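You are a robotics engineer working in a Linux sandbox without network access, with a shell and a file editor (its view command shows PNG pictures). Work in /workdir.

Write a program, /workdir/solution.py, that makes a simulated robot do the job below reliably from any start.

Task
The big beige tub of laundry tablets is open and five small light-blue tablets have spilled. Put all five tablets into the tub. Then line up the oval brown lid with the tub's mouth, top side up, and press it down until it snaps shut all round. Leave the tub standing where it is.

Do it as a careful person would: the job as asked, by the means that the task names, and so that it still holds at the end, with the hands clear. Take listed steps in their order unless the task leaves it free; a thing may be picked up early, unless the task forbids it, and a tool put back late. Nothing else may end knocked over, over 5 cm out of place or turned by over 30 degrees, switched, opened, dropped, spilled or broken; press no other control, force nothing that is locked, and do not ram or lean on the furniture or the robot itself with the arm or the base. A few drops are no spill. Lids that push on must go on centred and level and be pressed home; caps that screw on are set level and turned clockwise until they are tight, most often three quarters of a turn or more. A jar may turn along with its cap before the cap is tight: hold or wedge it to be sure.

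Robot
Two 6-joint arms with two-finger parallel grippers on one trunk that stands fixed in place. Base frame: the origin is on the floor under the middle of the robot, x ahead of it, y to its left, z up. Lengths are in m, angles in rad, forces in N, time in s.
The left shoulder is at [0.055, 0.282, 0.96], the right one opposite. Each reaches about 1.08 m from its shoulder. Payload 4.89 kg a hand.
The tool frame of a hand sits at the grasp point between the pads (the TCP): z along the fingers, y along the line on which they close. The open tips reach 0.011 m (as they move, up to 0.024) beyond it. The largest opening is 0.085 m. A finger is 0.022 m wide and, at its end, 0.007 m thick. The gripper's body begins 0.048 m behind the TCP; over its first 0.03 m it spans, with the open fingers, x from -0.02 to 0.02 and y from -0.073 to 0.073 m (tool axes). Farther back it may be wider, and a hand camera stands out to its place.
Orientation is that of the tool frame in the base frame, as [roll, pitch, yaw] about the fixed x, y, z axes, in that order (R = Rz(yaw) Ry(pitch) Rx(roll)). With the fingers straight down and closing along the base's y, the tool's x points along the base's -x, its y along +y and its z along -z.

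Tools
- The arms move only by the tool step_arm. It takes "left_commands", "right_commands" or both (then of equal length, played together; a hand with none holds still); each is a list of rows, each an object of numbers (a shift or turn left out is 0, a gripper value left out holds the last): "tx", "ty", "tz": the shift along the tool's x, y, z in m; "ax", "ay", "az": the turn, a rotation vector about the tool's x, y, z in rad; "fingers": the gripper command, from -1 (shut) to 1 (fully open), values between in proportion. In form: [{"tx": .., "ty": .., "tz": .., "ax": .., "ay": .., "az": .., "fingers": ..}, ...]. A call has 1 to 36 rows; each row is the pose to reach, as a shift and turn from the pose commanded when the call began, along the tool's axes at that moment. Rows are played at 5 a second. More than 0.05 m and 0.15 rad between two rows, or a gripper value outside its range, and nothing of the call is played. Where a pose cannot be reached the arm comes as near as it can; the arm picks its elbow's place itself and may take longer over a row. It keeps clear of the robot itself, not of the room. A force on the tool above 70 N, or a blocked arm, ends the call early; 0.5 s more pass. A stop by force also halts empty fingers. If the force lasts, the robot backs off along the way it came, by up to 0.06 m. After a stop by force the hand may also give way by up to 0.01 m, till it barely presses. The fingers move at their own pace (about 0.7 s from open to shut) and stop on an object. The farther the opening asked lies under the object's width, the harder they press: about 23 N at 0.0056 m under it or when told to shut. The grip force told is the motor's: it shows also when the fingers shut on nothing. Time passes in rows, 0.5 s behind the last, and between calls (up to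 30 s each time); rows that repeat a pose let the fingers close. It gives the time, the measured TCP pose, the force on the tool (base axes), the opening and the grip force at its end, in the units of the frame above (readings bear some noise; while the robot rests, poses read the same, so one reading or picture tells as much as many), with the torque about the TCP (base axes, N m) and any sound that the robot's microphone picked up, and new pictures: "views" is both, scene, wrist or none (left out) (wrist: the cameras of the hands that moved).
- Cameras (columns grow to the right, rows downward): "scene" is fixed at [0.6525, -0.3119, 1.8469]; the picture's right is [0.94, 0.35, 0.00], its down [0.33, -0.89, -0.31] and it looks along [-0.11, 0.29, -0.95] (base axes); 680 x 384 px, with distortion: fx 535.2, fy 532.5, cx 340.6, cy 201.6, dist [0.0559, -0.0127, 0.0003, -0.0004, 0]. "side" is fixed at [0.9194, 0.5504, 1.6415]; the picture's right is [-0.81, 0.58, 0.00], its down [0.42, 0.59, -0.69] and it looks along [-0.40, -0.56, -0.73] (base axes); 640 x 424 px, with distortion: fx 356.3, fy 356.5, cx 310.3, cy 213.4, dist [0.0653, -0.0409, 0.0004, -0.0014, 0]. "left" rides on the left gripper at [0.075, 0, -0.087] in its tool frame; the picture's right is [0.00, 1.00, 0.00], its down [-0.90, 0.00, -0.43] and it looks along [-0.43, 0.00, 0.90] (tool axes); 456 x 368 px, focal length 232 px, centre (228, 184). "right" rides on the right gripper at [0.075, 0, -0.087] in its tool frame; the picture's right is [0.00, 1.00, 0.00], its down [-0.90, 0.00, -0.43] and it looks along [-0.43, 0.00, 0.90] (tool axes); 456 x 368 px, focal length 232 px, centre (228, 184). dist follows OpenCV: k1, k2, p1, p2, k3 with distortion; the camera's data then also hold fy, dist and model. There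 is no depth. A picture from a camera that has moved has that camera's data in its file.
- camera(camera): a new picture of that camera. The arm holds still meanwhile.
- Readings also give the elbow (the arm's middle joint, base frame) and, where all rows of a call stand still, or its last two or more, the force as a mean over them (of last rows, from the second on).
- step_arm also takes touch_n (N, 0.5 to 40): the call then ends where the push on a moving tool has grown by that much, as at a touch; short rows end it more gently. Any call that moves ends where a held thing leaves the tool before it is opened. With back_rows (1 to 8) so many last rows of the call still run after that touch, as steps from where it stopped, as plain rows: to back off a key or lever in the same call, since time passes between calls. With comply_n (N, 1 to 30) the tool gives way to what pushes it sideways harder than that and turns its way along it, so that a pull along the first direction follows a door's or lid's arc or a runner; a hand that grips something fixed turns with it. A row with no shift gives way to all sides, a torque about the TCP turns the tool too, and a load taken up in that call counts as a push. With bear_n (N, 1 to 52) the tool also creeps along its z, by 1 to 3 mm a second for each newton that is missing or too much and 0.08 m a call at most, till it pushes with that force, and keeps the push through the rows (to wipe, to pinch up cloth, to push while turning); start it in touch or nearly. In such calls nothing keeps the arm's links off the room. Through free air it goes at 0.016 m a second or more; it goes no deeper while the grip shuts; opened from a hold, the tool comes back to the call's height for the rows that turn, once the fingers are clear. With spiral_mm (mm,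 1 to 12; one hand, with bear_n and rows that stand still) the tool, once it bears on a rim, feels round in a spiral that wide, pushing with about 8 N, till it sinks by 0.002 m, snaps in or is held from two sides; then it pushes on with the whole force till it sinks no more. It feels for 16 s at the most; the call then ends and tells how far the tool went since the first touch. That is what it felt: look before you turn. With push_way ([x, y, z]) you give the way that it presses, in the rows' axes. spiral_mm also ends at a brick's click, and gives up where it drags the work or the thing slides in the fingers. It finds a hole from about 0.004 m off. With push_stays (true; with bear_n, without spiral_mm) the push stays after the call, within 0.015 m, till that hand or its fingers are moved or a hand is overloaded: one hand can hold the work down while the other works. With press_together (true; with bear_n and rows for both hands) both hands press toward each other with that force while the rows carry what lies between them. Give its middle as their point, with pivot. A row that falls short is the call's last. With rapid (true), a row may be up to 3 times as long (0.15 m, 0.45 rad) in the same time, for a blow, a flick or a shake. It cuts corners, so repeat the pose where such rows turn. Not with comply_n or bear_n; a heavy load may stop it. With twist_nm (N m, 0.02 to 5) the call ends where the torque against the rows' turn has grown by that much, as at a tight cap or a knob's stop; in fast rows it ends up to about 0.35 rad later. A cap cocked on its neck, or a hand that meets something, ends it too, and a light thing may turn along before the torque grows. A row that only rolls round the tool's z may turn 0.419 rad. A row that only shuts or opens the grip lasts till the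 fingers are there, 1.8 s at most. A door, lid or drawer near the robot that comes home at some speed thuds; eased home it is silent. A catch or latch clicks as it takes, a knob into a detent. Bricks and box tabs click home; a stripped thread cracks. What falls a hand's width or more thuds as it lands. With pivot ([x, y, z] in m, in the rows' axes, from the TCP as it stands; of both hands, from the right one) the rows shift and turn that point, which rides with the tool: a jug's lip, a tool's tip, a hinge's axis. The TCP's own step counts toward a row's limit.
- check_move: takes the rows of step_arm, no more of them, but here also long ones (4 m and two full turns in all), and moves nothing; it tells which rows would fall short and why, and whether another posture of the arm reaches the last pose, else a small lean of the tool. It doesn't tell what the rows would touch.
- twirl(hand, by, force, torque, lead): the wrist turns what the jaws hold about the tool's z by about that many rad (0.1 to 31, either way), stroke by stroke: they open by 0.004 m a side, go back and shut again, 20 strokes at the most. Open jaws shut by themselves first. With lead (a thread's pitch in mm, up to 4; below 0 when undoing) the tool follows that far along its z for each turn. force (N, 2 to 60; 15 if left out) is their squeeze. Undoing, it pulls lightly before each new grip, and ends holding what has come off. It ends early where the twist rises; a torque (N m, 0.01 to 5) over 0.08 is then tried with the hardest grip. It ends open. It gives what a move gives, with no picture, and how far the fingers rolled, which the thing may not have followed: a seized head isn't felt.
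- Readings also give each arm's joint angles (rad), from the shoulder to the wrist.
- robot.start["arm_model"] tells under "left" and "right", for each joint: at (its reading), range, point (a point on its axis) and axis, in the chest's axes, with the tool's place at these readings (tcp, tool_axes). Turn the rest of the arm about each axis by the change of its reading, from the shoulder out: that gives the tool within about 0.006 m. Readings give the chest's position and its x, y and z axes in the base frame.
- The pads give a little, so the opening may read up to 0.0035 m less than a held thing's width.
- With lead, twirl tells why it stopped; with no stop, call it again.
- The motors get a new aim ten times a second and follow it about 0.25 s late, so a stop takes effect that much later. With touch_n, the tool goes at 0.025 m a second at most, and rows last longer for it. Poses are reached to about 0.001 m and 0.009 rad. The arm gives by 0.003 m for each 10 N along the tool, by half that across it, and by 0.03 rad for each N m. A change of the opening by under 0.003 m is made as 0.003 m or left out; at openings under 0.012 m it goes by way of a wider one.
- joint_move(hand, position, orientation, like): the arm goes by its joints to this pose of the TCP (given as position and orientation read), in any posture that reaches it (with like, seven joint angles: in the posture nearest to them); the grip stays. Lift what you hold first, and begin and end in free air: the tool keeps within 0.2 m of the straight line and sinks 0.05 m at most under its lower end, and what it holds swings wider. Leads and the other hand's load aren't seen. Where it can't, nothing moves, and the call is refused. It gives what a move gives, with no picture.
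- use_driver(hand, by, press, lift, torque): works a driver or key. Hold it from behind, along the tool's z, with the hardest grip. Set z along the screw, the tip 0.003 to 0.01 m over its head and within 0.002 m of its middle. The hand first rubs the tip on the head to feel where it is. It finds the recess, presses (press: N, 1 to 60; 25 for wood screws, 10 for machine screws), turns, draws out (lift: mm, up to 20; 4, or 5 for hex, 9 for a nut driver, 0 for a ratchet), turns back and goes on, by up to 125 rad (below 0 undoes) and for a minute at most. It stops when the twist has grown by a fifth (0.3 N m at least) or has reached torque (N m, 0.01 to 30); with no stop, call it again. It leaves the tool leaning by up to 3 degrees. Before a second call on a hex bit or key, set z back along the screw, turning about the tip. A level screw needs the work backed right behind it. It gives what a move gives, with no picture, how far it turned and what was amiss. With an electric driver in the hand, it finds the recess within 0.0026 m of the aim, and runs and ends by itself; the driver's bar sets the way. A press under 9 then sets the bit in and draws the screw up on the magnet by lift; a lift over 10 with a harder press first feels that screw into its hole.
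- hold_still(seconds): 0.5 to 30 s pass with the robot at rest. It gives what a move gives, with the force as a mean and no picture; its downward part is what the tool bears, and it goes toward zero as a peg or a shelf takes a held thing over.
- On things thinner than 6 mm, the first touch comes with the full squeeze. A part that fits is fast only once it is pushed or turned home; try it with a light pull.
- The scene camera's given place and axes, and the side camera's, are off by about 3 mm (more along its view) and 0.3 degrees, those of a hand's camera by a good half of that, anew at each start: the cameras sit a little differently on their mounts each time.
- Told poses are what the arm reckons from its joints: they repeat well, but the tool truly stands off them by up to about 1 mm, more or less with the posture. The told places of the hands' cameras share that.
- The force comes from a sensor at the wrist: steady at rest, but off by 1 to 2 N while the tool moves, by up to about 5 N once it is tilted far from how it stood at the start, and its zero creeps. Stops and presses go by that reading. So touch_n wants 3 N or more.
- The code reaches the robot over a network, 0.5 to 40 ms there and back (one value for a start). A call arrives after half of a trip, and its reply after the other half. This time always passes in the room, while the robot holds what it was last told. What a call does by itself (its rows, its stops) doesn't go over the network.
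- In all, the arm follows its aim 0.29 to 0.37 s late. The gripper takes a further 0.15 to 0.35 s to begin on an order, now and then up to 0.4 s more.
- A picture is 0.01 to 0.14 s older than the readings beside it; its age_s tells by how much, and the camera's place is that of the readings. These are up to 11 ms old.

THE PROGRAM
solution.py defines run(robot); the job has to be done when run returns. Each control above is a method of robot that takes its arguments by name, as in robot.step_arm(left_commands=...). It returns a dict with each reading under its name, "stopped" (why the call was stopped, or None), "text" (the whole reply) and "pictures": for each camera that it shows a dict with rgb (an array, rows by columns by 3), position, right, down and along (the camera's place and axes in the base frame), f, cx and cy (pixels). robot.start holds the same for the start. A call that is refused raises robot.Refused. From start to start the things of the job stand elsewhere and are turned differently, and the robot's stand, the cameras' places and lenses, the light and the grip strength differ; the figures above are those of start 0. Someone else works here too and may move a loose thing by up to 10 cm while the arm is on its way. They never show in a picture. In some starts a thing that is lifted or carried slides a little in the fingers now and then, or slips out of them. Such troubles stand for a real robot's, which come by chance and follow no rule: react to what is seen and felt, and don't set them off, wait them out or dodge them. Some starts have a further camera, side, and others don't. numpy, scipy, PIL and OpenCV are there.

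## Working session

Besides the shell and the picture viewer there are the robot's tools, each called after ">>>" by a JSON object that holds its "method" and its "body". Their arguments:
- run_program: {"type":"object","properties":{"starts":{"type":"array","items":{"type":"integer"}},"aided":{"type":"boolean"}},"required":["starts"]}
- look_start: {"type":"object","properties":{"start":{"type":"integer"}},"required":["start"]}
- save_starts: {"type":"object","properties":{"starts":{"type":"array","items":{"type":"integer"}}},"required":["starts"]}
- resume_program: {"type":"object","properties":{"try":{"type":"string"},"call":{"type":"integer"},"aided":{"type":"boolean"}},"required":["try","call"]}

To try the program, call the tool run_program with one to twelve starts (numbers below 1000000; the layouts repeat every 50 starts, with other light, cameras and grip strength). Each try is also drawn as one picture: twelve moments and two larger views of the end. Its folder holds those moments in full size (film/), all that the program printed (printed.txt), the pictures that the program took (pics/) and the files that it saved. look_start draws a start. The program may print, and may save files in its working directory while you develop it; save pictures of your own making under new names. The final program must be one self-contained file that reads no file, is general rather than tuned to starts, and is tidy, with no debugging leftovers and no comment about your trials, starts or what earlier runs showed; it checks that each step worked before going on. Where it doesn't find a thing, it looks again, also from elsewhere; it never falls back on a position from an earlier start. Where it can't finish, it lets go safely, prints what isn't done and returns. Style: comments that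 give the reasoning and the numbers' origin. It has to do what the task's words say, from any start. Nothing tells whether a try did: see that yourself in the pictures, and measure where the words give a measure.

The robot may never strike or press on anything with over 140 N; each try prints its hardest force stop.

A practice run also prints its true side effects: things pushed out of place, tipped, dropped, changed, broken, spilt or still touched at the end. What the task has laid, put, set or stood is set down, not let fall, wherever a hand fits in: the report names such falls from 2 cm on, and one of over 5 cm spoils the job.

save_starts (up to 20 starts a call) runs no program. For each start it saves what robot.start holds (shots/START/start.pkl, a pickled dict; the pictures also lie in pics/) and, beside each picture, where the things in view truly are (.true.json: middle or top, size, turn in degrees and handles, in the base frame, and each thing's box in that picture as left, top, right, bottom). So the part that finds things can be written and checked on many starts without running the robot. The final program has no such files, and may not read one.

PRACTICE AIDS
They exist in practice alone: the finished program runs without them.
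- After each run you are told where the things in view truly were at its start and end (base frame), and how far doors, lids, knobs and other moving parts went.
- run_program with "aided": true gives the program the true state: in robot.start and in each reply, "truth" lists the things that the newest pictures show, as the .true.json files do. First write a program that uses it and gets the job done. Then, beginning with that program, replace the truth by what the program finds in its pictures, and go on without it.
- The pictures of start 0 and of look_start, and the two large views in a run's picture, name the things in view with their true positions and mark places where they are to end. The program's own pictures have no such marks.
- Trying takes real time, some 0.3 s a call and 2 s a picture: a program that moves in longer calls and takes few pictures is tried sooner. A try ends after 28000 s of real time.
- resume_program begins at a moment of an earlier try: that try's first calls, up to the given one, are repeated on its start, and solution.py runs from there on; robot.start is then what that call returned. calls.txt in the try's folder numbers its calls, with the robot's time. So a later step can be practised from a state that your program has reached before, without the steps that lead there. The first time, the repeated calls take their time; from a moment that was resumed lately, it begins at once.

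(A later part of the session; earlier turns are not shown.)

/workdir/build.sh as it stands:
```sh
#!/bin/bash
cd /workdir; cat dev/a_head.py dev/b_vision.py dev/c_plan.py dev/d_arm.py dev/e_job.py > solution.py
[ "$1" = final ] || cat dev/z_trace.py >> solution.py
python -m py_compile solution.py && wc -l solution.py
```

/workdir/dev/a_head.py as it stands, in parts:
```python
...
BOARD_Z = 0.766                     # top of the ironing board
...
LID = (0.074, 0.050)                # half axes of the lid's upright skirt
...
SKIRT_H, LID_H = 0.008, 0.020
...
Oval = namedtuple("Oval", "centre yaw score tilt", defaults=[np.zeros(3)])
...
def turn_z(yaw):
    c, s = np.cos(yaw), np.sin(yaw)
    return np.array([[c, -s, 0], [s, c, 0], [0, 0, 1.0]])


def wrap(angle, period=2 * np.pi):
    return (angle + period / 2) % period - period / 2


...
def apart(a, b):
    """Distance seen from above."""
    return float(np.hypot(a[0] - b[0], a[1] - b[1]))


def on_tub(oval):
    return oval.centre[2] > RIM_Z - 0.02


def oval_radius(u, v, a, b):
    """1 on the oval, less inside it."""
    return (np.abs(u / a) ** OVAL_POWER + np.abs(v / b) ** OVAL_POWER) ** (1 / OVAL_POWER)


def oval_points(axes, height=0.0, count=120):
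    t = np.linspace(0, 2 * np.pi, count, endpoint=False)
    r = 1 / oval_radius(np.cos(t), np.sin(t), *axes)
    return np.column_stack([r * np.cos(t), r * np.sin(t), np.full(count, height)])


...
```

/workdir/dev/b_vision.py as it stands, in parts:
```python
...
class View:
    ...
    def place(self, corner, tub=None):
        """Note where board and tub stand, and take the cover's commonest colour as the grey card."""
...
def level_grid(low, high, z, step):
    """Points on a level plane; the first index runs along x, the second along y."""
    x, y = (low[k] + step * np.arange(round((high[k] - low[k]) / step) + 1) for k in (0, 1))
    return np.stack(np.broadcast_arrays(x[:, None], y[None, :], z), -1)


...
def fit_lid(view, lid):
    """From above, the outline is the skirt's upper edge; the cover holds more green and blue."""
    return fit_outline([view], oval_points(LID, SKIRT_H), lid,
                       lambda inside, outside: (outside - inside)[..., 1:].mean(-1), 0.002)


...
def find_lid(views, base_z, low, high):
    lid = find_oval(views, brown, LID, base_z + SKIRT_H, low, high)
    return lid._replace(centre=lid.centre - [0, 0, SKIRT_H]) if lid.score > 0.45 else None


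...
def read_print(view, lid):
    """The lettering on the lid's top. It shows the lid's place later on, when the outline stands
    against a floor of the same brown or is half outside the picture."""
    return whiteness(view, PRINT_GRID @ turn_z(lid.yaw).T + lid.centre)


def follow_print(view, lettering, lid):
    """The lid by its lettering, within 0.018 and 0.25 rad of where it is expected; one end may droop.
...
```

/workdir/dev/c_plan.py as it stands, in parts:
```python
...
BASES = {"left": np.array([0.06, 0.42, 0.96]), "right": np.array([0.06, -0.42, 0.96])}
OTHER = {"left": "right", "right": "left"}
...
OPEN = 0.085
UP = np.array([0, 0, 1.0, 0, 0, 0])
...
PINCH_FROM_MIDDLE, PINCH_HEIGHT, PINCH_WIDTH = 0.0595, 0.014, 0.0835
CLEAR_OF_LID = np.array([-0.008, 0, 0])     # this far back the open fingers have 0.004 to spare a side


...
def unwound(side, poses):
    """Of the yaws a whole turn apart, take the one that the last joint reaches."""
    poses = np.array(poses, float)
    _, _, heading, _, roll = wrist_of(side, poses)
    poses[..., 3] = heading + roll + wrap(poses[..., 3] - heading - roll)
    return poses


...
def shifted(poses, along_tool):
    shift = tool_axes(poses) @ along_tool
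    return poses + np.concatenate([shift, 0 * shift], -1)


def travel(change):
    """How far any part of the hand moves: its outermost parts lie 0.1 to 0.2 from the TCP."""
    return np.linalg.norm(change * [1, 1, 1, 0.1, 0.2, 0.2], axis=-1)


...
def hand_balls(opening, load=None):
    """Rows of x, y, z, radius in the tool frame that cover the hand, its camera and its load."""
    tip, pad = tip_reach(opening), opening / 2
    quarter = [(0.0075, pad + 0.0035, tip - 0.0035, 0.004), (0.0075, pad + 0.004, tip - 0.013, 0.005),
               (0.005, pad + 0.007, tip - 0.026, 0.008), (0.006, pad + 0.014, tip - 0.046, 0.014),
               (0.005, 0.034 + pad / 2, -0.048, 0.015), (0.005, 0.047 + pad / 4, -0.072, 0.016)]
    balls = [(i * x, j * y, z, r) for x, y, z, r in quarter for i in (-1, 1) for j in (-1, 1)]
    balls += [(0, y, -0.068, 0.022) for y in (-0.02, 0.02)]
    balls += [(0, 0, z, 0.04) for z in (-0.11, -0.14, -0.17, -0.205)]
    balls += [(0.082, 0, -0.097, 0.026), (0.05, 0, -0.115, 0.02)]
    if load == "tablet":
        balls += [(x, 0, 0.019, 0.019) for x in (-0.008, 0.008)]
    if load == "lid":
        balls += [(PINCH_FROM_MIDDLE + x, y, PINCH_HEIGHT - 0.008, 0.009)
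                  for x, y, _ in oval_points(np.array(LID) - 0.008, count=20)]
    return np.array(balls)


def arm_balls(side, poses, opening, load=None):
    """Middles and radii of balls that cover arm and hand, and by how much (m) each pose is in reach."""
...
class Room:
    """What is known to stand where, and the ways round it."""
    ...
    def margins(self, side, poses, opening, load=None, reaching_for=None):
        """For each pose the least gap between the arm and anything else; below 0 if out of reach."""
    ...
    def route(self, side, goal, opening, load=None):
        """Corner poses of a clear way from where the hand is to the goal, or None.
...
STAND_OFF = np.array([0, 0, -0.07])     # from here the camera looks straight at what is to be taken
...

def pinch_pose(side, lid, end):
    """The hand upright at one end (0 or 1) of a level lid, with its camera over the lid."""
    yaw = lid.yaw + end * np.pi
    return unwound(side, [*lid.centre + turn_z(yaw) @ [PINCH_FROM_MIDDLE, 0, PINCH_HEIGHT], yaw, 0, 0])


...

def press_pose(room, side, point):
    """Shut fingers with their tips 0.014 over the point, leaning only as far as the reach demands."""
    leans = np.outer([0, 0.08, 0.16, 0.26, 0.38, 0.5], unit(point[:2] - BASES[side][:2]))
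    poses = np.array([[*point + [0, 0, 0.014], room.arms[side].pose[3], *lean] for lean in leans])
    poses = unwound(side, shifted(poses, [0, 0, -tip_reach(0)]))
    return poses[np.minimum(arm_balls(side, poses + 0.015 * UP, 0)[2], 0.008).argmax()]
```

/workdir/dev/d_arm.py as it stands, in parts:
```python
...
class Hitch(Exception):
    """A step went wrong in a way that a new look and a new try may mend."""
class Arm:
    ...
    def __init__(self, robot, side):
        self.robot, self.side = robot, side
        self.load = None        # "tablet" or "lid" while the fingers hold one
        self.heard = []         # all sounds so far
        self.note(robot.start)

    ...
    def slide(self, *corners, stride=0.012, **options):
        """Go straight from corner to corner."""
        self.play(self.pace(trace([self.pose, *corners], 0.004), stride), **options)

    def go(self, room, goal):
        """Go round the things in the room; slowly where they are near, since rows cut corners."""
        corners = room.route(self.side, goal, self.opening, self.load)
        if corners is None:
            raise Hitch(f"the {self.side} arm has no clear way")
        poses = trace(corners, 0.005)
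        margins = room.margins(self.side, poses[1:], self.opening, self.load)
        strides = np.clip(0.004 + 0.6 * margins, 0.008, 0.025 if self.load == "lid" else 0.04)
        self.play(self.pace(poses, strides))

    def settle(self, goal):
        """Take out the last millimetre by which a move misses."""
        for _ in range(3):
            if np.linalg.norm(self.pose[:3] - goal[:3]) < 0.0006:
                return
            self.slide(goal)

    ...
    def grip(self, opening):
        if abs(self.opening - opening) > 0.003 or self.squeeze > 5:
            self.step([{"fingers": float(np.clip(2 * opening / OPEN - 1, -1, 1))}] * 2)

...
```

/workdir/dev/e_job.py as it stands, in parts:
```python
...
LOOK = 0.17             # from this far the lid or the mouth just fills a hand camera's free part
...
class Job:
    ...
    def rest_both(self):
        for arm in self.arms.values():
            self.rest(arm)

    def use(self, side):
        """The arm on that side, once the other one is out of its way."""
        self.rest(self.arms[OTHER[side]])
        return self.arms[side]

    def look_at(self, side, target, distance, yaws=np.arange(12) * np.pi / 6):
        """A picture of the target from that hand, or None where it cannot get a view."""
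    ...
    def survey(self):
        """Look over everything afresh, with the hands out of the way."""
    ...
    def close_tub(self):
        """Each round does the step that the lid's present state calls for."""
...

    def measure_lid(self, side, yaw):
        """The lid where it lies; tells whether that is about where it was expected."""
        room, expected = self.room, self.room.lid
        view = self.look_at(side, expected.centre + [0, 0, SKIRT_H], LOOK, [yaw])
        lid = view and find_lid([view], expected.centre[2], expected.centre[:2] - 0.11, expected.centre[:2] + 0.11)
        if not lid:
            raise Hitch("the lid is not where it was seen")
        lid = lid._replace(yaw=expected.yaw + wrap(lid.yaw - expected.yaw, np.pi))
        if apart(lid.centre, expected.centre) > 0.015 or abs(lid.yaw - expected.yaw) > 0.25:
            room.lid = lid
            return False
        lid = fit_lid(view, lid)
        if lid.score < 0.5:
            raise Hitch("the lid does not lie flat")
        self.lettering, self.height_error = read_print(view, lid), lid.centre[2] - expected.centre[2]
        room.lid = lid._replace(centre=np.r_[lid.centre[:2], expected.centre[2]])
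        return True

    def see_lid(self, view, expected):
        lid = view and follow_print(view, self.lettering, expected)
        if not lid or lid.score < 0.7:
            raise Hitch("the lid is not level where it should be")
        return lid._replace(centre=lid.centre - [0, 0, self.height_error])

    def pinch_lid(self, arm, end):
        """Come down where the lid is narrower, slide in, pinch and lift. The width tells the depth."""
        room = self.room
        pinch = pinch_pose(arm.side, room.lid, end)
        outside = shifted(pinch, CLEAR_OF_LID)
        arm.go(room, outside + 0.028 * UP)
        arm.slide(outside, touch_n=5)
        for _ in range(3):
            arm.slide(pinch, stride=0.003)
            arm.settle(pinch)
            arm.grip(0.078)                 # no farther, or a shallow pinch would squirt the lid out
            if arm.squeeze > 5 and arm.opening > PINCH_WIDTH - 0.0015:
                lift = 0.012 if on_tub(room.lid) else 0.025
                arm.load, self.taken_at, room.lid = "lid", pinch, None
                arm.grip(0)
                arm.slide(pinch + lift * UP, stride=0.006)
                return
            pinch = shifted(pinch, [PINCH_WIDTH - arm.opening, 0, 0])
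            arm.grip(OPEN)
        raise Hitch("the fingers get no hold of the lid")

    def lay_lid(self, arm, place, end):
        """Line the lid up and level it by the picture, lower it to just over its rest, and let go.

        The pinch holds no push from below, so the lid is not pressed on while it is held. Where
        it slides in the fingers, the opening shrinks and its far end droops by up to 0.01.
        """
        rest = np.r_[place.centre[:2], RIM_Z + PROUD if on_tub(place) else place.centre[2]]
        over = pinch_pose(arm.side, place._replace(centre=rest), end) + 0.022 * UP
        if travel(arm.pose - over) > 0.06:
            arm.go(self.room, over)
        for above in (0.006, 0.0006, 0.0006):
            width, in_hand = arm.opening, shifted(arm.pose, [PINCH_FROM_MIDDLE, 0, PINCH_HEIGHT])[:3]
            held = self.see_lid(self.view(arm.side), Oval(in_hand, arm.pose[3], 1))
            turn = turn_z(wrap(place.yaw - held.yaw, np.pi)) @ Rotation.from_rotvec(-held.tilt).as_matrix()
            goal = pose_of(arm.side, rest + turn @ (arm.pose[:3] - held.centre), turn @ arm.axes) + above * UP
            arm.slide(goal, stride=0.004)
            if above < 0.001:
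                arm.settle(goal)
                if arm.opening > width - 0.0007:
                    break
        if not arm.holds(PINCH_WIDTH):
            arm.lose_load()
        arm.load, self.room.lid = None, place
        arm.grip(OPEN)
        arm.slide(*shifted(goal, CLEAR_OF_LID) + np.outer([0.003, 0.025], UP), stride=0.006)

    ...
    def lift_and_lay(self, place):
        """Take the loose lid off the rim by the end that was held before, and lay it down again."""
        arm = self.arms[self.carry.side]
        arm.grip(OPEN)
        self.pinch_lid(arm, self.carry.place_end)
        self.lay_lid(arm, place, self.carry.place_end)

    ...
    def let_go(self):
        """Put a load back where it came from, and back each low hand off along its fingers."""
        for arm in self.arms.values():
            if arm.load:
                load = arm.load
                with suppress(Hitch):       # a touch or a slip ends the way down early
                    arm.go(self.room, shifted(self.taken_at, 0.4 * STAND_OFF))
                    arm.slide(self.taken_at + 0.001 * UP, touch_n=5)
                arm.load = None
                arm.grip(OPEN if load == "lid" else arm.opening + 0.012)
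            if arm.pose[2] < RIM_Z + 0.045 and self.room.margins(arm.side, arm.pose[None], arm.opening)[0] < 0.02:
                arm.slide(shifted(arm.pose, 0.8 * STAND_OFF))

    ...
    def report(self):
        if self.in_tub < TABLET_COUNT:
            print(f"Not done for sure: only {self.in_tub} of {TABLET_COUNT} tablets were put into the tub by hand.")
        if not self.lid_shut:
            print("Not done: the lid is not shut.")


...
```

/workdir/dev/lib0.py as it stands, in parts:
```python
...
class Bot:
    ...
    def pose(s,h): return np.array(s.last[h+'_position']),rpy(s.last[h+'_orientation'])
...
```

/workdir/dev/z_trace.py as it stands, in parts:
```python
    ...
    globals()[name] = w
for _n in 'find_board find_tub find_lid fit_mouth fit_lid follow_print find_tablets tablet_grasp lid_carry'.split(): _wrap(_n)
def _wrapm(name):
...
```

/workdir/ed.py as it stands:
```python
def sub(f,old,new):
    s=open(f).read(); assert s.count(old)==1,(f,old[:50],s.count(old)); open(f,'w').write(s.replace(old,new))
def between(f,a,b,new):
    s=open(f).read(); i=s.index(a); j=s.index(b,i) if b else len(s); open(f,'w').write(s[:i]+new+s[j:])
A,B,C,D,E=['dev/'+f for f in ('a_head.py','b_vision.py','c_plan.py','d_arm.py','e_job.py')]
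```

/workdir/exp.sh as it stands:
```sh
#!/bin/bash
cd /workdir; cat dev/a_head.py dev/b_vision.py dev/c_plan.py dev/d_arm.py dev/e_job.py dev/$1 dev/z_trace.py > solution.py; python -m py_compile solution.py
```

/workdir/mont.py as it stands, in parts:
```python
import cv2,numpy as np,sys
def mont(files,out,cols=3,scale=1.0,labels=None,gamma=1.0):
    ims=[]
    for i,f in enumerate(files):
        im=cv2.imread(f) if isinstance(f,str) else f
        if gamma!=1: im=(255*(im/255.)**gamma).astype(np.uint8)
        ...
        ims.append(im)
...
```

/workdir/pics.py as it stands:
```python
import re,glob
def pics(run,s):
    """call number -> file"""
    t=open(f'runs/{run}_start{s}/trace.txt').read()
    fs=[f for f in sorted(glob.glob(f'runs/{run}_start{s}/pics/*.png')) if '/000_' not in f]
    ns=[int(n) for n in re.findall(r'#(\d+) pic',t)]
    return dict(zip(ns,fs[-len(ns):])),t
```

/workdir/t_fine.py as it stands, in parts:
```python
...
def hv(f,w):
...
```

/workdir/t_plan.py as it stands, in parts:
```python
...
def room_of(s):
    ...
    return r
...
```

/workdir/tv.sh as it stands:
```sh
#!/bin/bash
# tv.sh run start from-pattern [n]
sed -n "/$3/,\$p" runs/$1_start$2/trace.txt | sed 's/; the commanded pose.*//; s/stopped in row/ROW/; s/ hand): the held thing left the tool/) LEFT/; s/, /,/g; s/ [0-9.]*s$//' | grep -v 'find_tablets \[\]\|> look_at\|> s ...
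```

View /workdir/v/in.png

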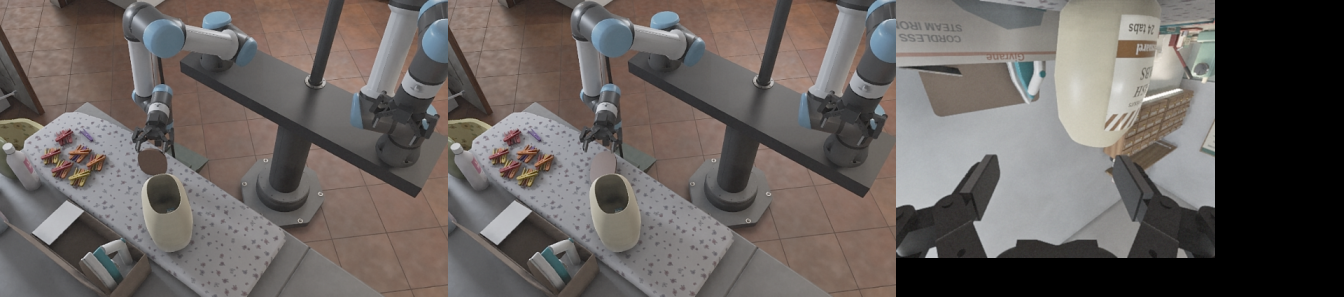

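```bash
cd /workdir && python - <<'EOF'
from t_fine import *
from pics import pics
import re
P,t=pics('017',3)
for m in re.finditer(r'#(\d+) pic right\n    find_lid O\(\[([\d.]+), ([-\d.]+), 0.766\] y([\d.]+)',t):
    v,p=hv(P[int(m[1])],.085); v.place(np.array([0.57,0.328]))
    r=Oval(np.array([float(m[2]),float(m[3]),0.766]),np.radians(float(m[4])),1)
    l=fit_lid(v,r); l2=fit_lid(v,l); print(m[1],l.centre.round(4),round(l.score,2),l2.centre.round(4),round(l2.score,2),read_print(v,l).std().round(3))
EOF
```

```text
97 [ 0.6984 -0.2514  0.7661] 0.83 [ 0.6984 -0.2514  0.766 ] 0.83 0.244
114 [ 0.7054 -0.2612  0.7662] 0.78 [ 0.7055 -0.2613  0.7662] 0.78 0.241
131 [ 0.6712 -0.2171  0.7781] 0.86 [ 0.6712 -0.2171  0.7782] 0.87 0.016
153 [ 0.6754 -0.2156  0.7775] 0.77 [ 0.6754 -0.2156  0.7776] 0.76 0.015
178 [ 0.6748 -0.2167  0.7775] 0.75 [ 0.6748 -0.2167  0.7776] 0.75 0.014
193 [ 0.6787 -0.2123  0.7777] 0.83 [ 0.6788 -0.2123  0.7777] 0.83 0.014
213 [ 0.7676 -0.1874  0.7783] 0.82 [ 0.7675 -0.1874  0.7782] 0.79 0.014
236 [ 0.7669 -0.1856  0.7783] 0.82 [ 0.7671 -0.185   0.7787] 0.78 0.014
254 [ 0.792  -0.2498  0.7778] 0.9 [ 0.792  -0.2498  0.7778] 0.91 0.015
277 [ 0.5702 -0.1465  0.7683] 0.38 [ 0.5698 -0.1465  0.7689] 0.4 0.251
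```

```bash
cd /workdir && cat > p3.py <<'EOF'
from ed import *
sub(C,'''CLEAR_OF_LID = np.array([-0.008, 0, 0])     # this far back the open fingers have 0.004 to spare a side
''','''CLEAR_OF_LID = 0.008                # this far outward the open fingers have 0.004 to spare a side
TURNING_LEAN = 0.96                 # of the hand that turns an upturned lid over: see lid_turn
''')
sub(C,'''def travel(change):''','''def outward(pose):
    """A level step of unit length, from a lid's middle toward the end that this pose pinches."""
    return np.array([np.cos(pose[3]), np.sin(pose[3]), 0, 0, 0, 0])


def travel(change):''')
between(C,'''    if load == "lid":
        balls''','    return np.array(balls)','''    elif load:
        rim = oval_points(np.array(LID) - 0.008, PINCH_HEIGHT - 0.008, 20) + [PINCH_FROM_MIDDLE, 0, 0]
        slant = Rotation.from_rotvec([0, -TURNING_LEAN * (load == "slanting lid"), 0])
        balls += [(*point, 0.009) for point in slant.apply(rim)]
''')
between(C,'def pinch_pose','def press_pose','''def pinch_pose(side, lid, end, lean=0.0):
    """The hand at one end (0 or 1) of a level lid, with its camera over the lid; it may lean away from it."""
    yaw = lid.yaw + end * np.pi
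    corner = 0.011 * (np.sin(lean) + np.cos(lean) - 1)      # what the lean adds to the pads' reach
    tcp = lid.centre + turn_z(yaw) @ [PINCH_FROM_MIDDLE + corner, 0, PINCH_HEIGHT + corner]
    return unwound(side, [*tcp, yaw, *-lean * turn_z(yaw)[:2, 0]])


def pinch_room(room, side, oval, end, lean=0.0, load=None):
    """How much reach and room are to spare for a pinch at that end of the oval."""
    # At the rim the fingers are meant to come near the tub, so it is judged from higher up.
    poses = pinch_pose(side, oval, end, lean) + np.outer([0.018 * on_tub(oval), 0.028], UP)
    gap = room.margins(side, poses, OPEN, load, reaching_for=room.lid).min()
    return min(arm_balls(side, poses, OPEN)[2].min(), 3 * (gap - 0.008), 0.03)


def free_places(room, yaws):
    """Places for the lid well inside the board's edges, the nearest first."""
    centres = level_grid(room.corner + [0.09, -0.6], room.corner + [0.24, -0.1], BOARD_Z, 0.03).reshape(-1, 3)
    return [Oval(centre, yaw, 1.0) for centre in sorted(centres, key=lambda c: apart(c, room.lid.centre)) for yaw in yaws]


Carry = namedtuple("Carry", "side end place place_end")


def carry_to(room, place, sides):
    """Of the ways for these hands to bring the lid there, a roomy one that turns it little; or None."""
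    options = []
    for side, end, place_end in product(sides, (0, 1), (0, 1)):
        if on_tub(place):
            there = pinch_room(room, side, place, place_end)
        else:
            there = pinch_room(room, side, place, place_end, load="lid") - 0.02
        spare = min(pinch_room(room, side, room.lid, end), there)
        turn = abs(pinch_pose(side, place, place_end)[3] - pinch_pose(side, room.lid, end)[3])
        if spare > 0:
            options.append((spare - 0.005 * turn, Carry(side, end, place, place_end)))
    return max(options, key=lambda option: option[0])[1] if options else None


def lid_carry(room):
    """Which hand takes the lid by which end, and where and which way round it puts it; or None.

    Where no hand reaches both the lid and the tub, one sets the lid down within the other's reach.
    """
    carry = carry_to(room, room.tub, BASES)
    seater = max(BASES, key=lambda side: max(pinch_room(room, side, room.tub, end) for end in (0, 1)))
    for place in free_places(room, (np.pi / 2, np.pi / 4, 0, -np.pi / 4)):
        if carry is None and max(pinch_room(room, seater, place, end) for end in (0, 1)) > 0.02:
            carry = carry_to(room, place, [OTHER[seater]])
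    return carry


def lid_turn(room):
    """For an upturned lid: hand, end, lean of the pinch and the pose at which to let go; or None.

    Pinched with the hand leaning by 55 degrees, and rolled half round, the lid hangs at 70 degrees
    with its top outward. Stood on its end like that, it falls the right way up. Where no hand has
    room to lean in, the lid is first moved to where one has.
    """
    def ways_in(lid):
        return [way for way in product(BASES, (0, 1)) if pinch_room(room, way[0], lid, way[1], TURNING_LEAN) > 0]

    hangs = (LID[0] + PINCH_FROM_MIDDLE + 0.006) * np.array([-np.cos(2 * TURNING_LEAN), 0, -np.sin(2 * TURNING_LEAN)])
    ways = ways_in(room.lid)
    for place in free_places(room, (0, -0.5, 0.5)):
        tcp = place.centre + turn_z(place.yaw) @ ([LID[0], 0, 0.003] - hangs)
        for side, end in ways:
            stand = unwound(side, [*tcp, place.yaw, *TURNING_LEAN * turn_z(place.yaw)[:2, 0]])
            if room.margins(side, stand + np.outer([0, 0.03], UP), OPEN, "slanting lid", room.lid).min() > 0.02:
                return side, end, TURNING_LEAN, stand
        carry = not ways and ways_in(place) and carry_to(room, place, BASES)
        if carry:
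            return carry.side, carry.end, 0.0, pinch_pose(carry.side, place, carry.place_end) + 0.002 * UP
    return None


''')
sub(D,'''        self.load = None        # "tablet" or "lid" while the fingers hold one''','''        self.load = None        # "tablet", "lid" or "slanting lid" while the fingers hold one''')
sub(D,'''0.025 if self.load == "lid" else 0.04)''','''0.04 if self.load in (None, "tablet") else 0.025)''')
sub(E,'''arm.grip(OPEN if load == "lid" else arm.opening + 0.012)''','''arm.grip(arm.opening + 0.012 if load == "tablet" else OPEN)''')
between(E,'    def measure_lid','    def see_lid','''    def measure_lid(self, side, yaw):
        """The lid where it lies; tells whether that is top side up and about where it was expected."""
        room, expected = self.room, self.room.lid
        view = self.look_at(side, expected.centre + [0, 0, SKIRT_H], LOOK, [yaw])
        rough = view and find_lid([view], BOARD_Z, expected.centre[:2] - 0.11, expected.centre[:2] + 0.11)
        if not rough:
            raise Hitch("the lid is not where it was seen")
        room.lid = rough = rough._replace(yaw=expected.yaw + wrap(rough.yaw - expected.yaw, np.pi))
        if apart(rough.centre, expected.centre) > 0.015 or abs(rough.yaw - expected.yaw) > 0.25:
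            return False

        lid = self.lettering is not None and follow_print(view, self.lettering, rough)
        known = lid and lid.score > 0.7
        if not known:
            lid = fit_lid(view, rough)
        if lid.score < 0.5:
            raise Hitch("the lid does not lie flat")
        room.lid = Oval(np.r_[lid.centre[:2], BOARD_Z], lid.yaw, lid.score)
        if read_print(view, lid).std() < 0.1:       # the lettering gives 0.24, the plain underside 0.015
            self.turn_lid_over()
            return False
        self.lettering = self.lettering if known else read_print(view, lid)
        self.height_error = lid.centre[2] - BOARD_Z
        return True

    def turn_lid_over(self):
        turn = lid_turn(self.room)
        if turn is None:
            raise Hitch("the lid lies upside down, and no hand can turn it")
        side, end, lean, goal = turn
        arm = self.use(side)
        self.pinch_lid(arm, end, lean)
        arm.go(self.room, goal + 0.025 * UP)
        with suppress(Hitch):       # it is down at a touch too
            arm.slide(goal, touch_n=3)
        arm.load = None
        arm.grip(OPEN)
        arm.slide(shifted(arm.pose, 0.4 * STAND_OFF))
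        self.survey()

''')
between(E,'    def pinch_lid','    def lay_lid','''    def pinch_lid(self, arm, end, lean=0.0):
        """Come down where the lid is narrower, slide in, pinch and lift. The width tells the depth."""
        room = self.room
        pinch = pinch_pose(arm.side, room.lid, end, lean)
        outside = pinch + CLEAR_OF_LID * outward(pinch)
        arm.grip(OPEN)
        arm.go(room, outside + 0.028 * UP)
        arm.slide(outside, touch_n=5)
        for _ in range(3):
            arm.slide(pinch, stride=0.003)
            arm.settle(pinch)
            arm.grip(0.078)                 # no farther, or a shallow pinch would squirt the lid out
            if arm.squeeze > 5 and arm.opening > PINCH_WIDTH - 0.0018:
                lift = 0.012 if on_tub(room.lid) else 0.025
                arm.load, self.taken_at, room.lid = "slanting lid" if lean else "lid", pinch, None
                arm.grip(0)
                arm.slide(pinch + lift * UP, stride=0.006)
                return
            pinch = pinch - (PINCH_WIDTH - arm.opening) * outward(pinch)
            arm.grip(OPEN)
        raise Hitch("the fingers get no hold of the lid")

''')
sub(E,'''shifted(goal, CLEAR_OF_LID) + np.outer''','''goal + CLEAR_OF_LID * outward(goal) + np.outer''')
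sub(E,'''        arm = self.arms[self.carry.side]
        arm.grip(OPEN)
''','''        arm = self.arms[self.carry.side]
''')
sub('dev/z_trace.py','lid_carry','lid_carry lid_turn')
EOF
python p3.py && ./build.sh
cat > t_flip.py <<'EOF'
from t_plan import *
rng=np.random.default_rng(1); res=[]
for k in range(100):
    s=rng.integers(50); r=room_of(s); r.tablets=[]
    c=r.lid.centre+[rng.normal()*.05,rng.uniform(-.05,.15),0]; lid=Oval(c,rng.uniform(0,np.pi),1)
    P=oval_points(LID)@turn_z(lid.yaw).T+c; q=(P-r.tub.centre)@turn_z(r.tub.yaw)
    if oval_radius(q[:,0],q[:,1],0.094,0.063).min()<1 or not .02<c[0]-r.corner[0]<.31: continue
    r.lid=lid; t0=time.time(); t=lid_turn(r); t1=time.time(); cy=lid_carry(r)
    ok=None
    if t:
        side,end,lean,goal=t; p=pinch_pose(side,lid,end,lean)
        a=r.route(side,p+CLEAR_OF_LID*outward(p)+0.028*UP,OPEN) is not None
        r.arms[side].pose=p+0.025*UP; r.lid=None
        ok=(a,r.route(side,goal+0.025*UP,0.083,'slanting lid' if lean else 'lid') is not None)
    res.append((t and (t[0][0],t[2]),ok,cy and on_tub(cy.place)))
    if not t or ok!=(True,True) or not cy: print(s,c.round(3),round(np.degrees(lid.yaw)),res[-1],round(t1-t0,1),round(time.time()-t1,1))
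from collections import Counter
print(Counter(res))
EOF
python t_flip.py
cat > dev/x4.py <<'EOF'

def run(robot):
    robot.start['pictures']=dict.fromkeys(['scene','right','left','side'])
    job=Job(robot); job.room=room=Room(job.arms,np.array([0.57,0.282]),Oval(np.array([0.792,-0.054,0.978]),np.radians(55),1))
    room.lid=Oval(np.array([0.70,-0.30,BOARD_Z]),np.pi/2,1)
    arm=job.arms['right']; job.rest_both()
    job.measure_lid('right',-np.pi/2); job.pinch_lid(arm,1)
    h=-0.3
    arm.go(room,np.array([0.66,-0.24,0.96,h,0,0]))
    goal=np.array([0.66,-0.24,0.766+0.14,h,1.6*np.cos(h),1.6*np.sin(h)])
    arm.slide(goal+0.05*UP,stride=0.02); arm.slide(goal)
    arm.load=None; arm.grip(OPEN)
    arm.slide(shifted(goal,[0,0,-0.03])+0.1*UP); job.survey(); print(room.lid)
    job.in_tub=5; job.close_tub(); job.rest_both(); job.report()
EOF
./exp.sh x4.py
```

```text
1453 solution.py
0 [ 0.591 -0.211  0.766] 38 (None, None, None) 4.3 2.4
20 [ 0.855 -0.227  0.766] 84 (None, None, None) 6.2 2.4
33 [ 0.666 -0.107  0.766] 116 (('r', 0.96), (True, True), None) 0.0 3.1
Counter({(('l', 0.96), (True, True), np.True_): 32, (('r', 0.0), (True, True), np.True_): 30, (('r', 0.96), (True, True), np.True_): 11, (('l', 0.0), (True, True), np.True_): 4, (('r', 0.96), (True, True), np.False_): 2, (None, None, None): 2, (('r', 0.0), (True, True), np.False_): 1, (('r', 0.96), (True, True), None): 1})
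```

>>> {"method": "resume_program", "body": {"try": "011_start1", "call": 63}}

```text
start 1: the program ran to its end; ended at 331 s after 84 calls; force stops 0; side effects: none; picture: runs/024_start1/film.png
truly, at the start (base frame, m): laundry tablet middle [0.727, 0.174, 0.775], turned 3.0 degrees; laundry tablet tub middle [0.792, -0.052, 0.872], turned -125.0 degrees; laundry tablet middle [0.815, 0.146, 0.775], turned -141.0 degrees; laundry tablet middle [0.62, 0.244, 0.775], turned -124.0 degrees; laundry tablet middle [0.629, 0.03, 0.775], turned -25.0 degrees; laundry tablet middle [0.624, 0.125, 0.775], turned 89.0 degrees
truly, at the end (base frame, m): laundry tablet tub middle [0.792, -0.052, 0.872], turned -125.0 degrees; laundry tablet middle [0.76, -0.073, 0.789], turned 93.0 degrees
truly, parts that move: clothes peg jaw turns from 0 (shut) to 18 (open) degrees: -0 at the start, -0 to -0 on the way, -0 at the end; clothes peg jaw turns from 0 (shut) to 18 (open) degrees: -0 at the start, -0 to -0 on the way, -0 at the end; clothes peg jaw turns from 0 (shut) to 18 (open) degrees: -0 at the start, -0 to -0 on the way, -0 at the end; clothes peg jaw turns from 0 (shut) to 18 (open) degrees: -0 at the start, -0 to -0 on the way, -0 at the end; clothes peg jaw turns from 0 (shut) to 18 (open) degrees: -0 at the start, -0 to -0 on the way, -0 at the end; iron dial turns from 0 (shut) to 180 (open) degrees: 180 at the start, 180 to 180 on the way, 180 at the end; iron box lid turns from 0 (shut) to 110 (open) degrees: 100 at the start, 100 to 100 on the way, 100 at the end; iron box flap turns from 0 (shut) to 150 (open) degrees: 11.9 at the start, 11.9 to 11.9 on the way, 11.9 at the end
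Oval(centre=array([ 0.681, -0.18 ,  0.766]), yaw=np.float64(2.0943951023931953), score=0.7096439599990845, tilt=array([0., 0., 0.]))
```

```bash
cd /workdir && ./tv.sh 024 1 '> close_tub' 120 200 | head -150; ls runs/024_start1 runs/024_start1/film
```

```text
> close_tub
> has_snapped
> carry_lid
    lid_carry [right,1,O([0.792,-0.054,0.978] y55.0 s1.00 t0.0),1]
> measure_mouth right
  #19 t200 r n19 [0.7731,-0.0788,1.0534] [-124.8,-0.4,0.3] F [0.5,-1.0,0.8] w 0.0853 0.0 
  #20 pic right
    fit_mouth O([0.7914,-0.0537,0.9783] y54.5 s0.60 t0.0)
    fit_mouth O([0.7917,-0.0542,0.9802] y55.5 s0.97 t0.0)
> measure_lid right
  #21 t205 r n18 [0.6916,-0.2093,0.8519] [-60.0,4.3,1.3] F [-0.1,-0.3,0.5] w 0.0853 0.1 
  #22 pic right
    find_lid O([0.685,-0.191,0.766] y126.0 s0.72 t0.0)
    follow_print O([0.6989,-0.189,0.7625] y120.9 s0.16 t2.2)
    fit_lid O([0.6803,-0.1842,0.7793] y121.3 s0.68 t0.0)
> turn_lid_over
    lid_turn [right,1,0.960,[0.6831,-0.2106,0.9001,-0.5,0.8425,-0.4602]]
> pinch_lid
  #23 t210 r n20 [0.7171,-0.2458,0.8129] [-58.3,-28.3,47.0] F [-1.8,-1.0,0.0] w 0.0853 0.0 
  #24 t212 r n4 [0.7176,-0.2451,0.7838] [-58.9,-28.6,47.0] F [-2.7,-0.8,0.7] w 0.0853 0.0 
  #25 t214 r n4 [0.7136,-0.2388,0.7846] [-59.1,-28.5,47.1] F [-2.9,-1.1,0.3] w 0.0853 0.1 
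  #26 t215 r n2 [0.7136,-0.2389,0.7847] [-59.1,-28.5,47.1] F [-2.8,-0.9,0.5] w 0.0821 18.5 
  #27 t216 r n2 [0.7136,-0.2389,0.7848] [-59.1,-28.5,47.1] F [-2.6,-1.0,0.5] w 0.0821 28.3 
  #28 t218 r n6 [0.7131,-0.2389,0.8086] [-58.3,-28.8,47.2] F [-2.4,-0.5,-0.8] w 0.0821 27.7 
  #29 t226 r n36 [0.6711,-0.2126,0.9715] [-13.0,46.4,-12.6] F [0.7,-1.8,0.2] w 0.0821 27.9 
  #30 t229 r n8 [0.6829,-0.2104,0.9247] [-28.3,48.6,-26.4] F [0.6,-0.7,0.4] w 0.0821 28.1 
  #31 t230 r n4 [0.6831,-0.2104,0.9003] [-28.5,48.1,-25.9] F [0.3,0.1,1.0] w 0.0821 27.8 
  #32 t232 r n2 [0.6831,-0.2103,0.9003] [-29.0,47.8,-26.3] F [0.5,-0.2,1.1] w 0.0853 0.1 
  #33 t233 r n4 [0.6628,-0.2002,0.9156] [-28.9,47.9,-26.2] F [1.1,-0.8,1.0] w 0.0853 0.1 
> survey
  #34 t237 r n13 [0.3992,-0.3592,1.2208] [0.3,0.2,0.1] F [-0.1,-1.1,1.2] w 0.0853 0.1 
  #35 pic scene
  #36 pic right
  #37 pic left
  #38 pic side
    find_lid O([0.654,-0.186,0.766] y144.0 s0.86 t0.0)
    fit_mouth O([0.7908,-0.0509,0.978] y55.0 s0.99 t0.0)
    fit_mouth O([0.7908,-0.0509,0.9781] y55.0 s0.99 t0.0)
    find_tub O([0.7908,-0.0509,0.9781] y55.0 s0.99 t0.0)
> has_snapped
> carry_lid
    lid_carry [right,0,O([0.7917,-0.0542,0.9802] y55.5 s0.97 t0.0),1]
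> measure_mouth right
  #39 t244 r n19 [0.7756,-0.0824,1.055] [-124.9,-0.1,-0.5] F [-0.5,-0.6,0.3] w 0.0853 0.1 
  #40 pic right
    fit_mouth O([0.7918,-0.0541,0.9802] y55.4 s0.97 t0.0)
    fit_mouth O([0.7919,-0.0541,0.9801] y55.4 s0.97 t0.0)
> measure_lid right
  #41 t252 r n36 [0.6567,-0.1404,0.9977] [75.4,-0.3,3.3] F [-0.4,-0.6,0.5] w 0.0853 0.1 
  #42 t256 r n16 [0.6288,-0.1678,0.8516] [144.1,0.1,-0.1] F [-0.2,-0.1,0.9] w 0.0853 0.0 
  #43 pic right
    find_lid O([0.652,-0.188,0.766] y150.0 s0.86 t0.0)
    follow_print O([0.6524,-0.1903,0.7672] y147.2 s0.99 t0.3)
> pinch_lid
  #44 t258 r n5 [0.5958,-0.1535,0.8086] [147.2,0.2,-0.1] F [0.1,-1.1,0.8] w 0.0853 0.1 
  #45 t260 r n4 [0.596,-0.1537,0.7799] [147.2,-0.3,0.5] F [-0.4,-0.6,1.0] w 0.0853 0.0 
  #46 t261 r n4 [0.6022,-0.1582,0.7803] [147.2,0.1,-0.1] F [-0.5,-0.5,1.3] w 0.0853 0.1 
  #47 t263 r n2 [0.6022,-0.1581,0.7806] [147.3,0.2,-0.2] F [-1.9,-1.6,5.2] w 0.0829 19.3 
  #48 t265 r n2 [0.6021,-0.1582,0.7807] [147.3,0.3,-0.2] F [-1.7,-0.6,3.9] w 0.0829 28.0 
  #49 t266 r n6 [0.6028,-0.1578,0.8043] [147.3,-0.3,0.1] F [-0.5,-0.1,0.4] w 0.0829 28.1 
> lay_lid
  #50 t275 r n36 [0.7227,-0.2239,0.9515] [35.1,0.1,-0.0] F [-0.4,-0.6,-0.3] w 0.0829 28.2 
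  #51 t283 r n36 [0.7575,-0.1121,1.0237] [-120.9,-0.4,-0.0] F [-0.6,-0.3,0.2] w 0.0829 27.9 
  #52 t284 r n2 [0.7577,-0.103,1.0164] [-124.7,0.2,-0.1] F [-0.4,-1.0,0.0] w 0.0829 28.4 
  #53 pic right
    follow_print O([0.7925,-0.0539,1.0027] y-124.6 s0.94 t0.4)
  #54 t286 r n5 [0.7571,-0.103,1.0013] [-124.7,0.2,-0.1] F [-0.1,-0.3,0.9] w 0.0829 27.5 
  #55 pic right
    follow_print O([0.7919,-0.0536,0.9875] y-124.6 s0.94 t0.4)
  #56 t288 r n3 [0.7574,-0.1025,0.9963] [-125.0,-0.5,-0.8] F [-0.9,0.2,1.6] w 0.0824 27.6 
  #57 t289 r n2 [0.757,-0.1033,0.996] [-124.9,0.3,-0.4] F [0.0,0.6,0.7] w 0.0824 27.5 
  #58 t290 r n2 [0.7568,-0.1035,0.9952] [-124.4,0.2,-0.4] F [-0.2,0.1,0.9] w 0.0853 0.0 
  #59 t292 r n7 [0.7528,-0.1103,1.0215] [-124.8,-0.2,-0.3] F [-0.9,-0.6,0.6] w 0.0853 0.1 
> has_snapped
> lid_lies_true
  #60 t293 r n4 [0.7737,-0.0796,1.0568] [-124.8,-0.2,-0.3] F [-0.4,-0.7,0.5] w 0.0853 0.0 
  #61 pic right
    follow_print O([0.7917,-0.0536,0.981] y55.9 s0.99 t0.2)
> press_lid
  #62 t296 r n2 [0.7738,-0.0798,1.0569] [-124.8,-0.2,-0.3] F [-0.3,-0.7,0.5] w 0.0 22.5 
  #63 t297 r n4 [0.7917,-0.0542,1.0365] [-124.8,0.4,0.1] F [-0.3,-0.7,1.5] w 0.0 23.0 
> has_snapped
  #64 t298 r n4 [0.7917,-0.0535,1.0238] [-124.8,0.4,0.0] F [0.7,-1.2,3.8] w 0.0 22.8 
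> has_snapped
  #65 t300 r n2 [0.7916,-0.0536,1.0236] [-124.8,0.5,0.0] F [0.7,-0.5,10.3] w 0.0 19.3 
> has_snapped
  #66 t301 r n2 [0.7916,-0.0536,1.0234] [-124.8,0.4,0.1] F [0.9,-1.1,17.9] w 0.0 19.2 
> has_snapped
  #67 t302 r n2 [0.7915,-0.054,1.0226] [-124.8,0.5,-0.0] F [0.1,-2.0,22.9] w 0.0 19.0  heard: snap
> has_snapped
  #68 t304 r n10 [0.7924,-0.0538,1.0511] [-124.8,0.1,0.1] F [-0.1,-0.3,1.5] w 0.0 23.1 
> has_snapped
> has_snapped
> press_lid
  #69 t305 r n2 [0.7924,-0.0538,1.0511] [-124.8,0.1,0.1] F [-0.3,-0.4,1.2] w 0.0 22.6 
  #70 t307 r n4 [0.8105,-0.025,1.0361] [-124.8,4.1,2.2] F [-0.3,-1.3,1.3] w 0.0 23.0 
> has_snapped
  #71 t308 r n4 [0.8105,-0.0251,1.0235] [-124.8,4.1,2.2] F [0.2,0.2,3.2] w 0.0 22.0 
  #72 t309 r n2 [0.8105,-0.025,1.0234] [-124.8,4.3,2.3] F [-0.4,-0.4,9.9] w 0.0 23.1 
  #73 t310 r n2 [0.8104,-0.025,1.0233] [-124.8,4.4,2.2] F [0.3,0.4,17.0] w 0.0 23.2 
  #74 t311 r n2 [0.8103,-0.025,1.0232] [-124.8,4.6,2.2] F [0.4,0.2,23.7] w 0.0 18.8 
  #75 t314 r n10 [0.811,-0.0254,1.051] [-124.8,4.1,2.3] F [0.1,-0.8,1.1] w 0.0 23.1 
> press_lid
  #76 t315 r n2 [0.8111,-0.0254,1.0509] [-124.8,4.1,2.3] F [0.3,-0.9,1.0] w 0.0 22.5 
  #77 t317 r n6 [0.771,-0.084,1.0361] [-124.9,0.1,-0.1] F [-0.5,-0.9,1.1] w 0.0 22.9 
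> has_snapped
  #78 t318 r n4 [0.7711,-0.0843,1.0225] [-124.8,0.1,-0.1] F [-0.3,-0.9,1.3] w 0.0 22.9 
  #79 t320 r n2 [0.7711,-0.0843,1.0224] [-124.8,0.2,-0.0] F [-0.8,-1.2,8.2] w 0.0 18.8 
  #80 t320 r n2 [0.7711,-0.0843,1.0223] [-124.8,0.4,0.0] F [-1.7,-1.8,15.6] w 0.0 18.7 
  #81 t322 r n2 [0.7711,-0.0843,1.0223] [-124.8,0.4,-0.1] F [-2.6,-2.1,22.6] w 0.0 19.0 
  #82 t324 r n10 [0.7712,-0.0839,1.0515] [-124.8,0.1,-0.1] F [-0.5,0.2,0.7] w 0.0 22.8 
  #83 t329 r n20 [0.4006,-0.3591,1.2205] [0.1,-0.1,-0.1] F [-0.4,-0.4,1.6] w 0.0 22.8 
  #84 t331 r n2 [0.4004,-0.3591,1.2206] [0.1,-0.2,-0.1] F [0.0,-0.3,1.4] w 0.0847 0.1 
end
runs/024_start1:
calls.txt
film
film.png
pics
printed.txt
solution.py
trace.txt

runs/024_start1/film:
00_158s.png
01_166s.png
02_187s.png
03_193s.png
04_205s.png
05_216s.png
06_237s.png
07_252s.png
08_267s.png
09_283s.png
10_315s.png
11_331s.png
```

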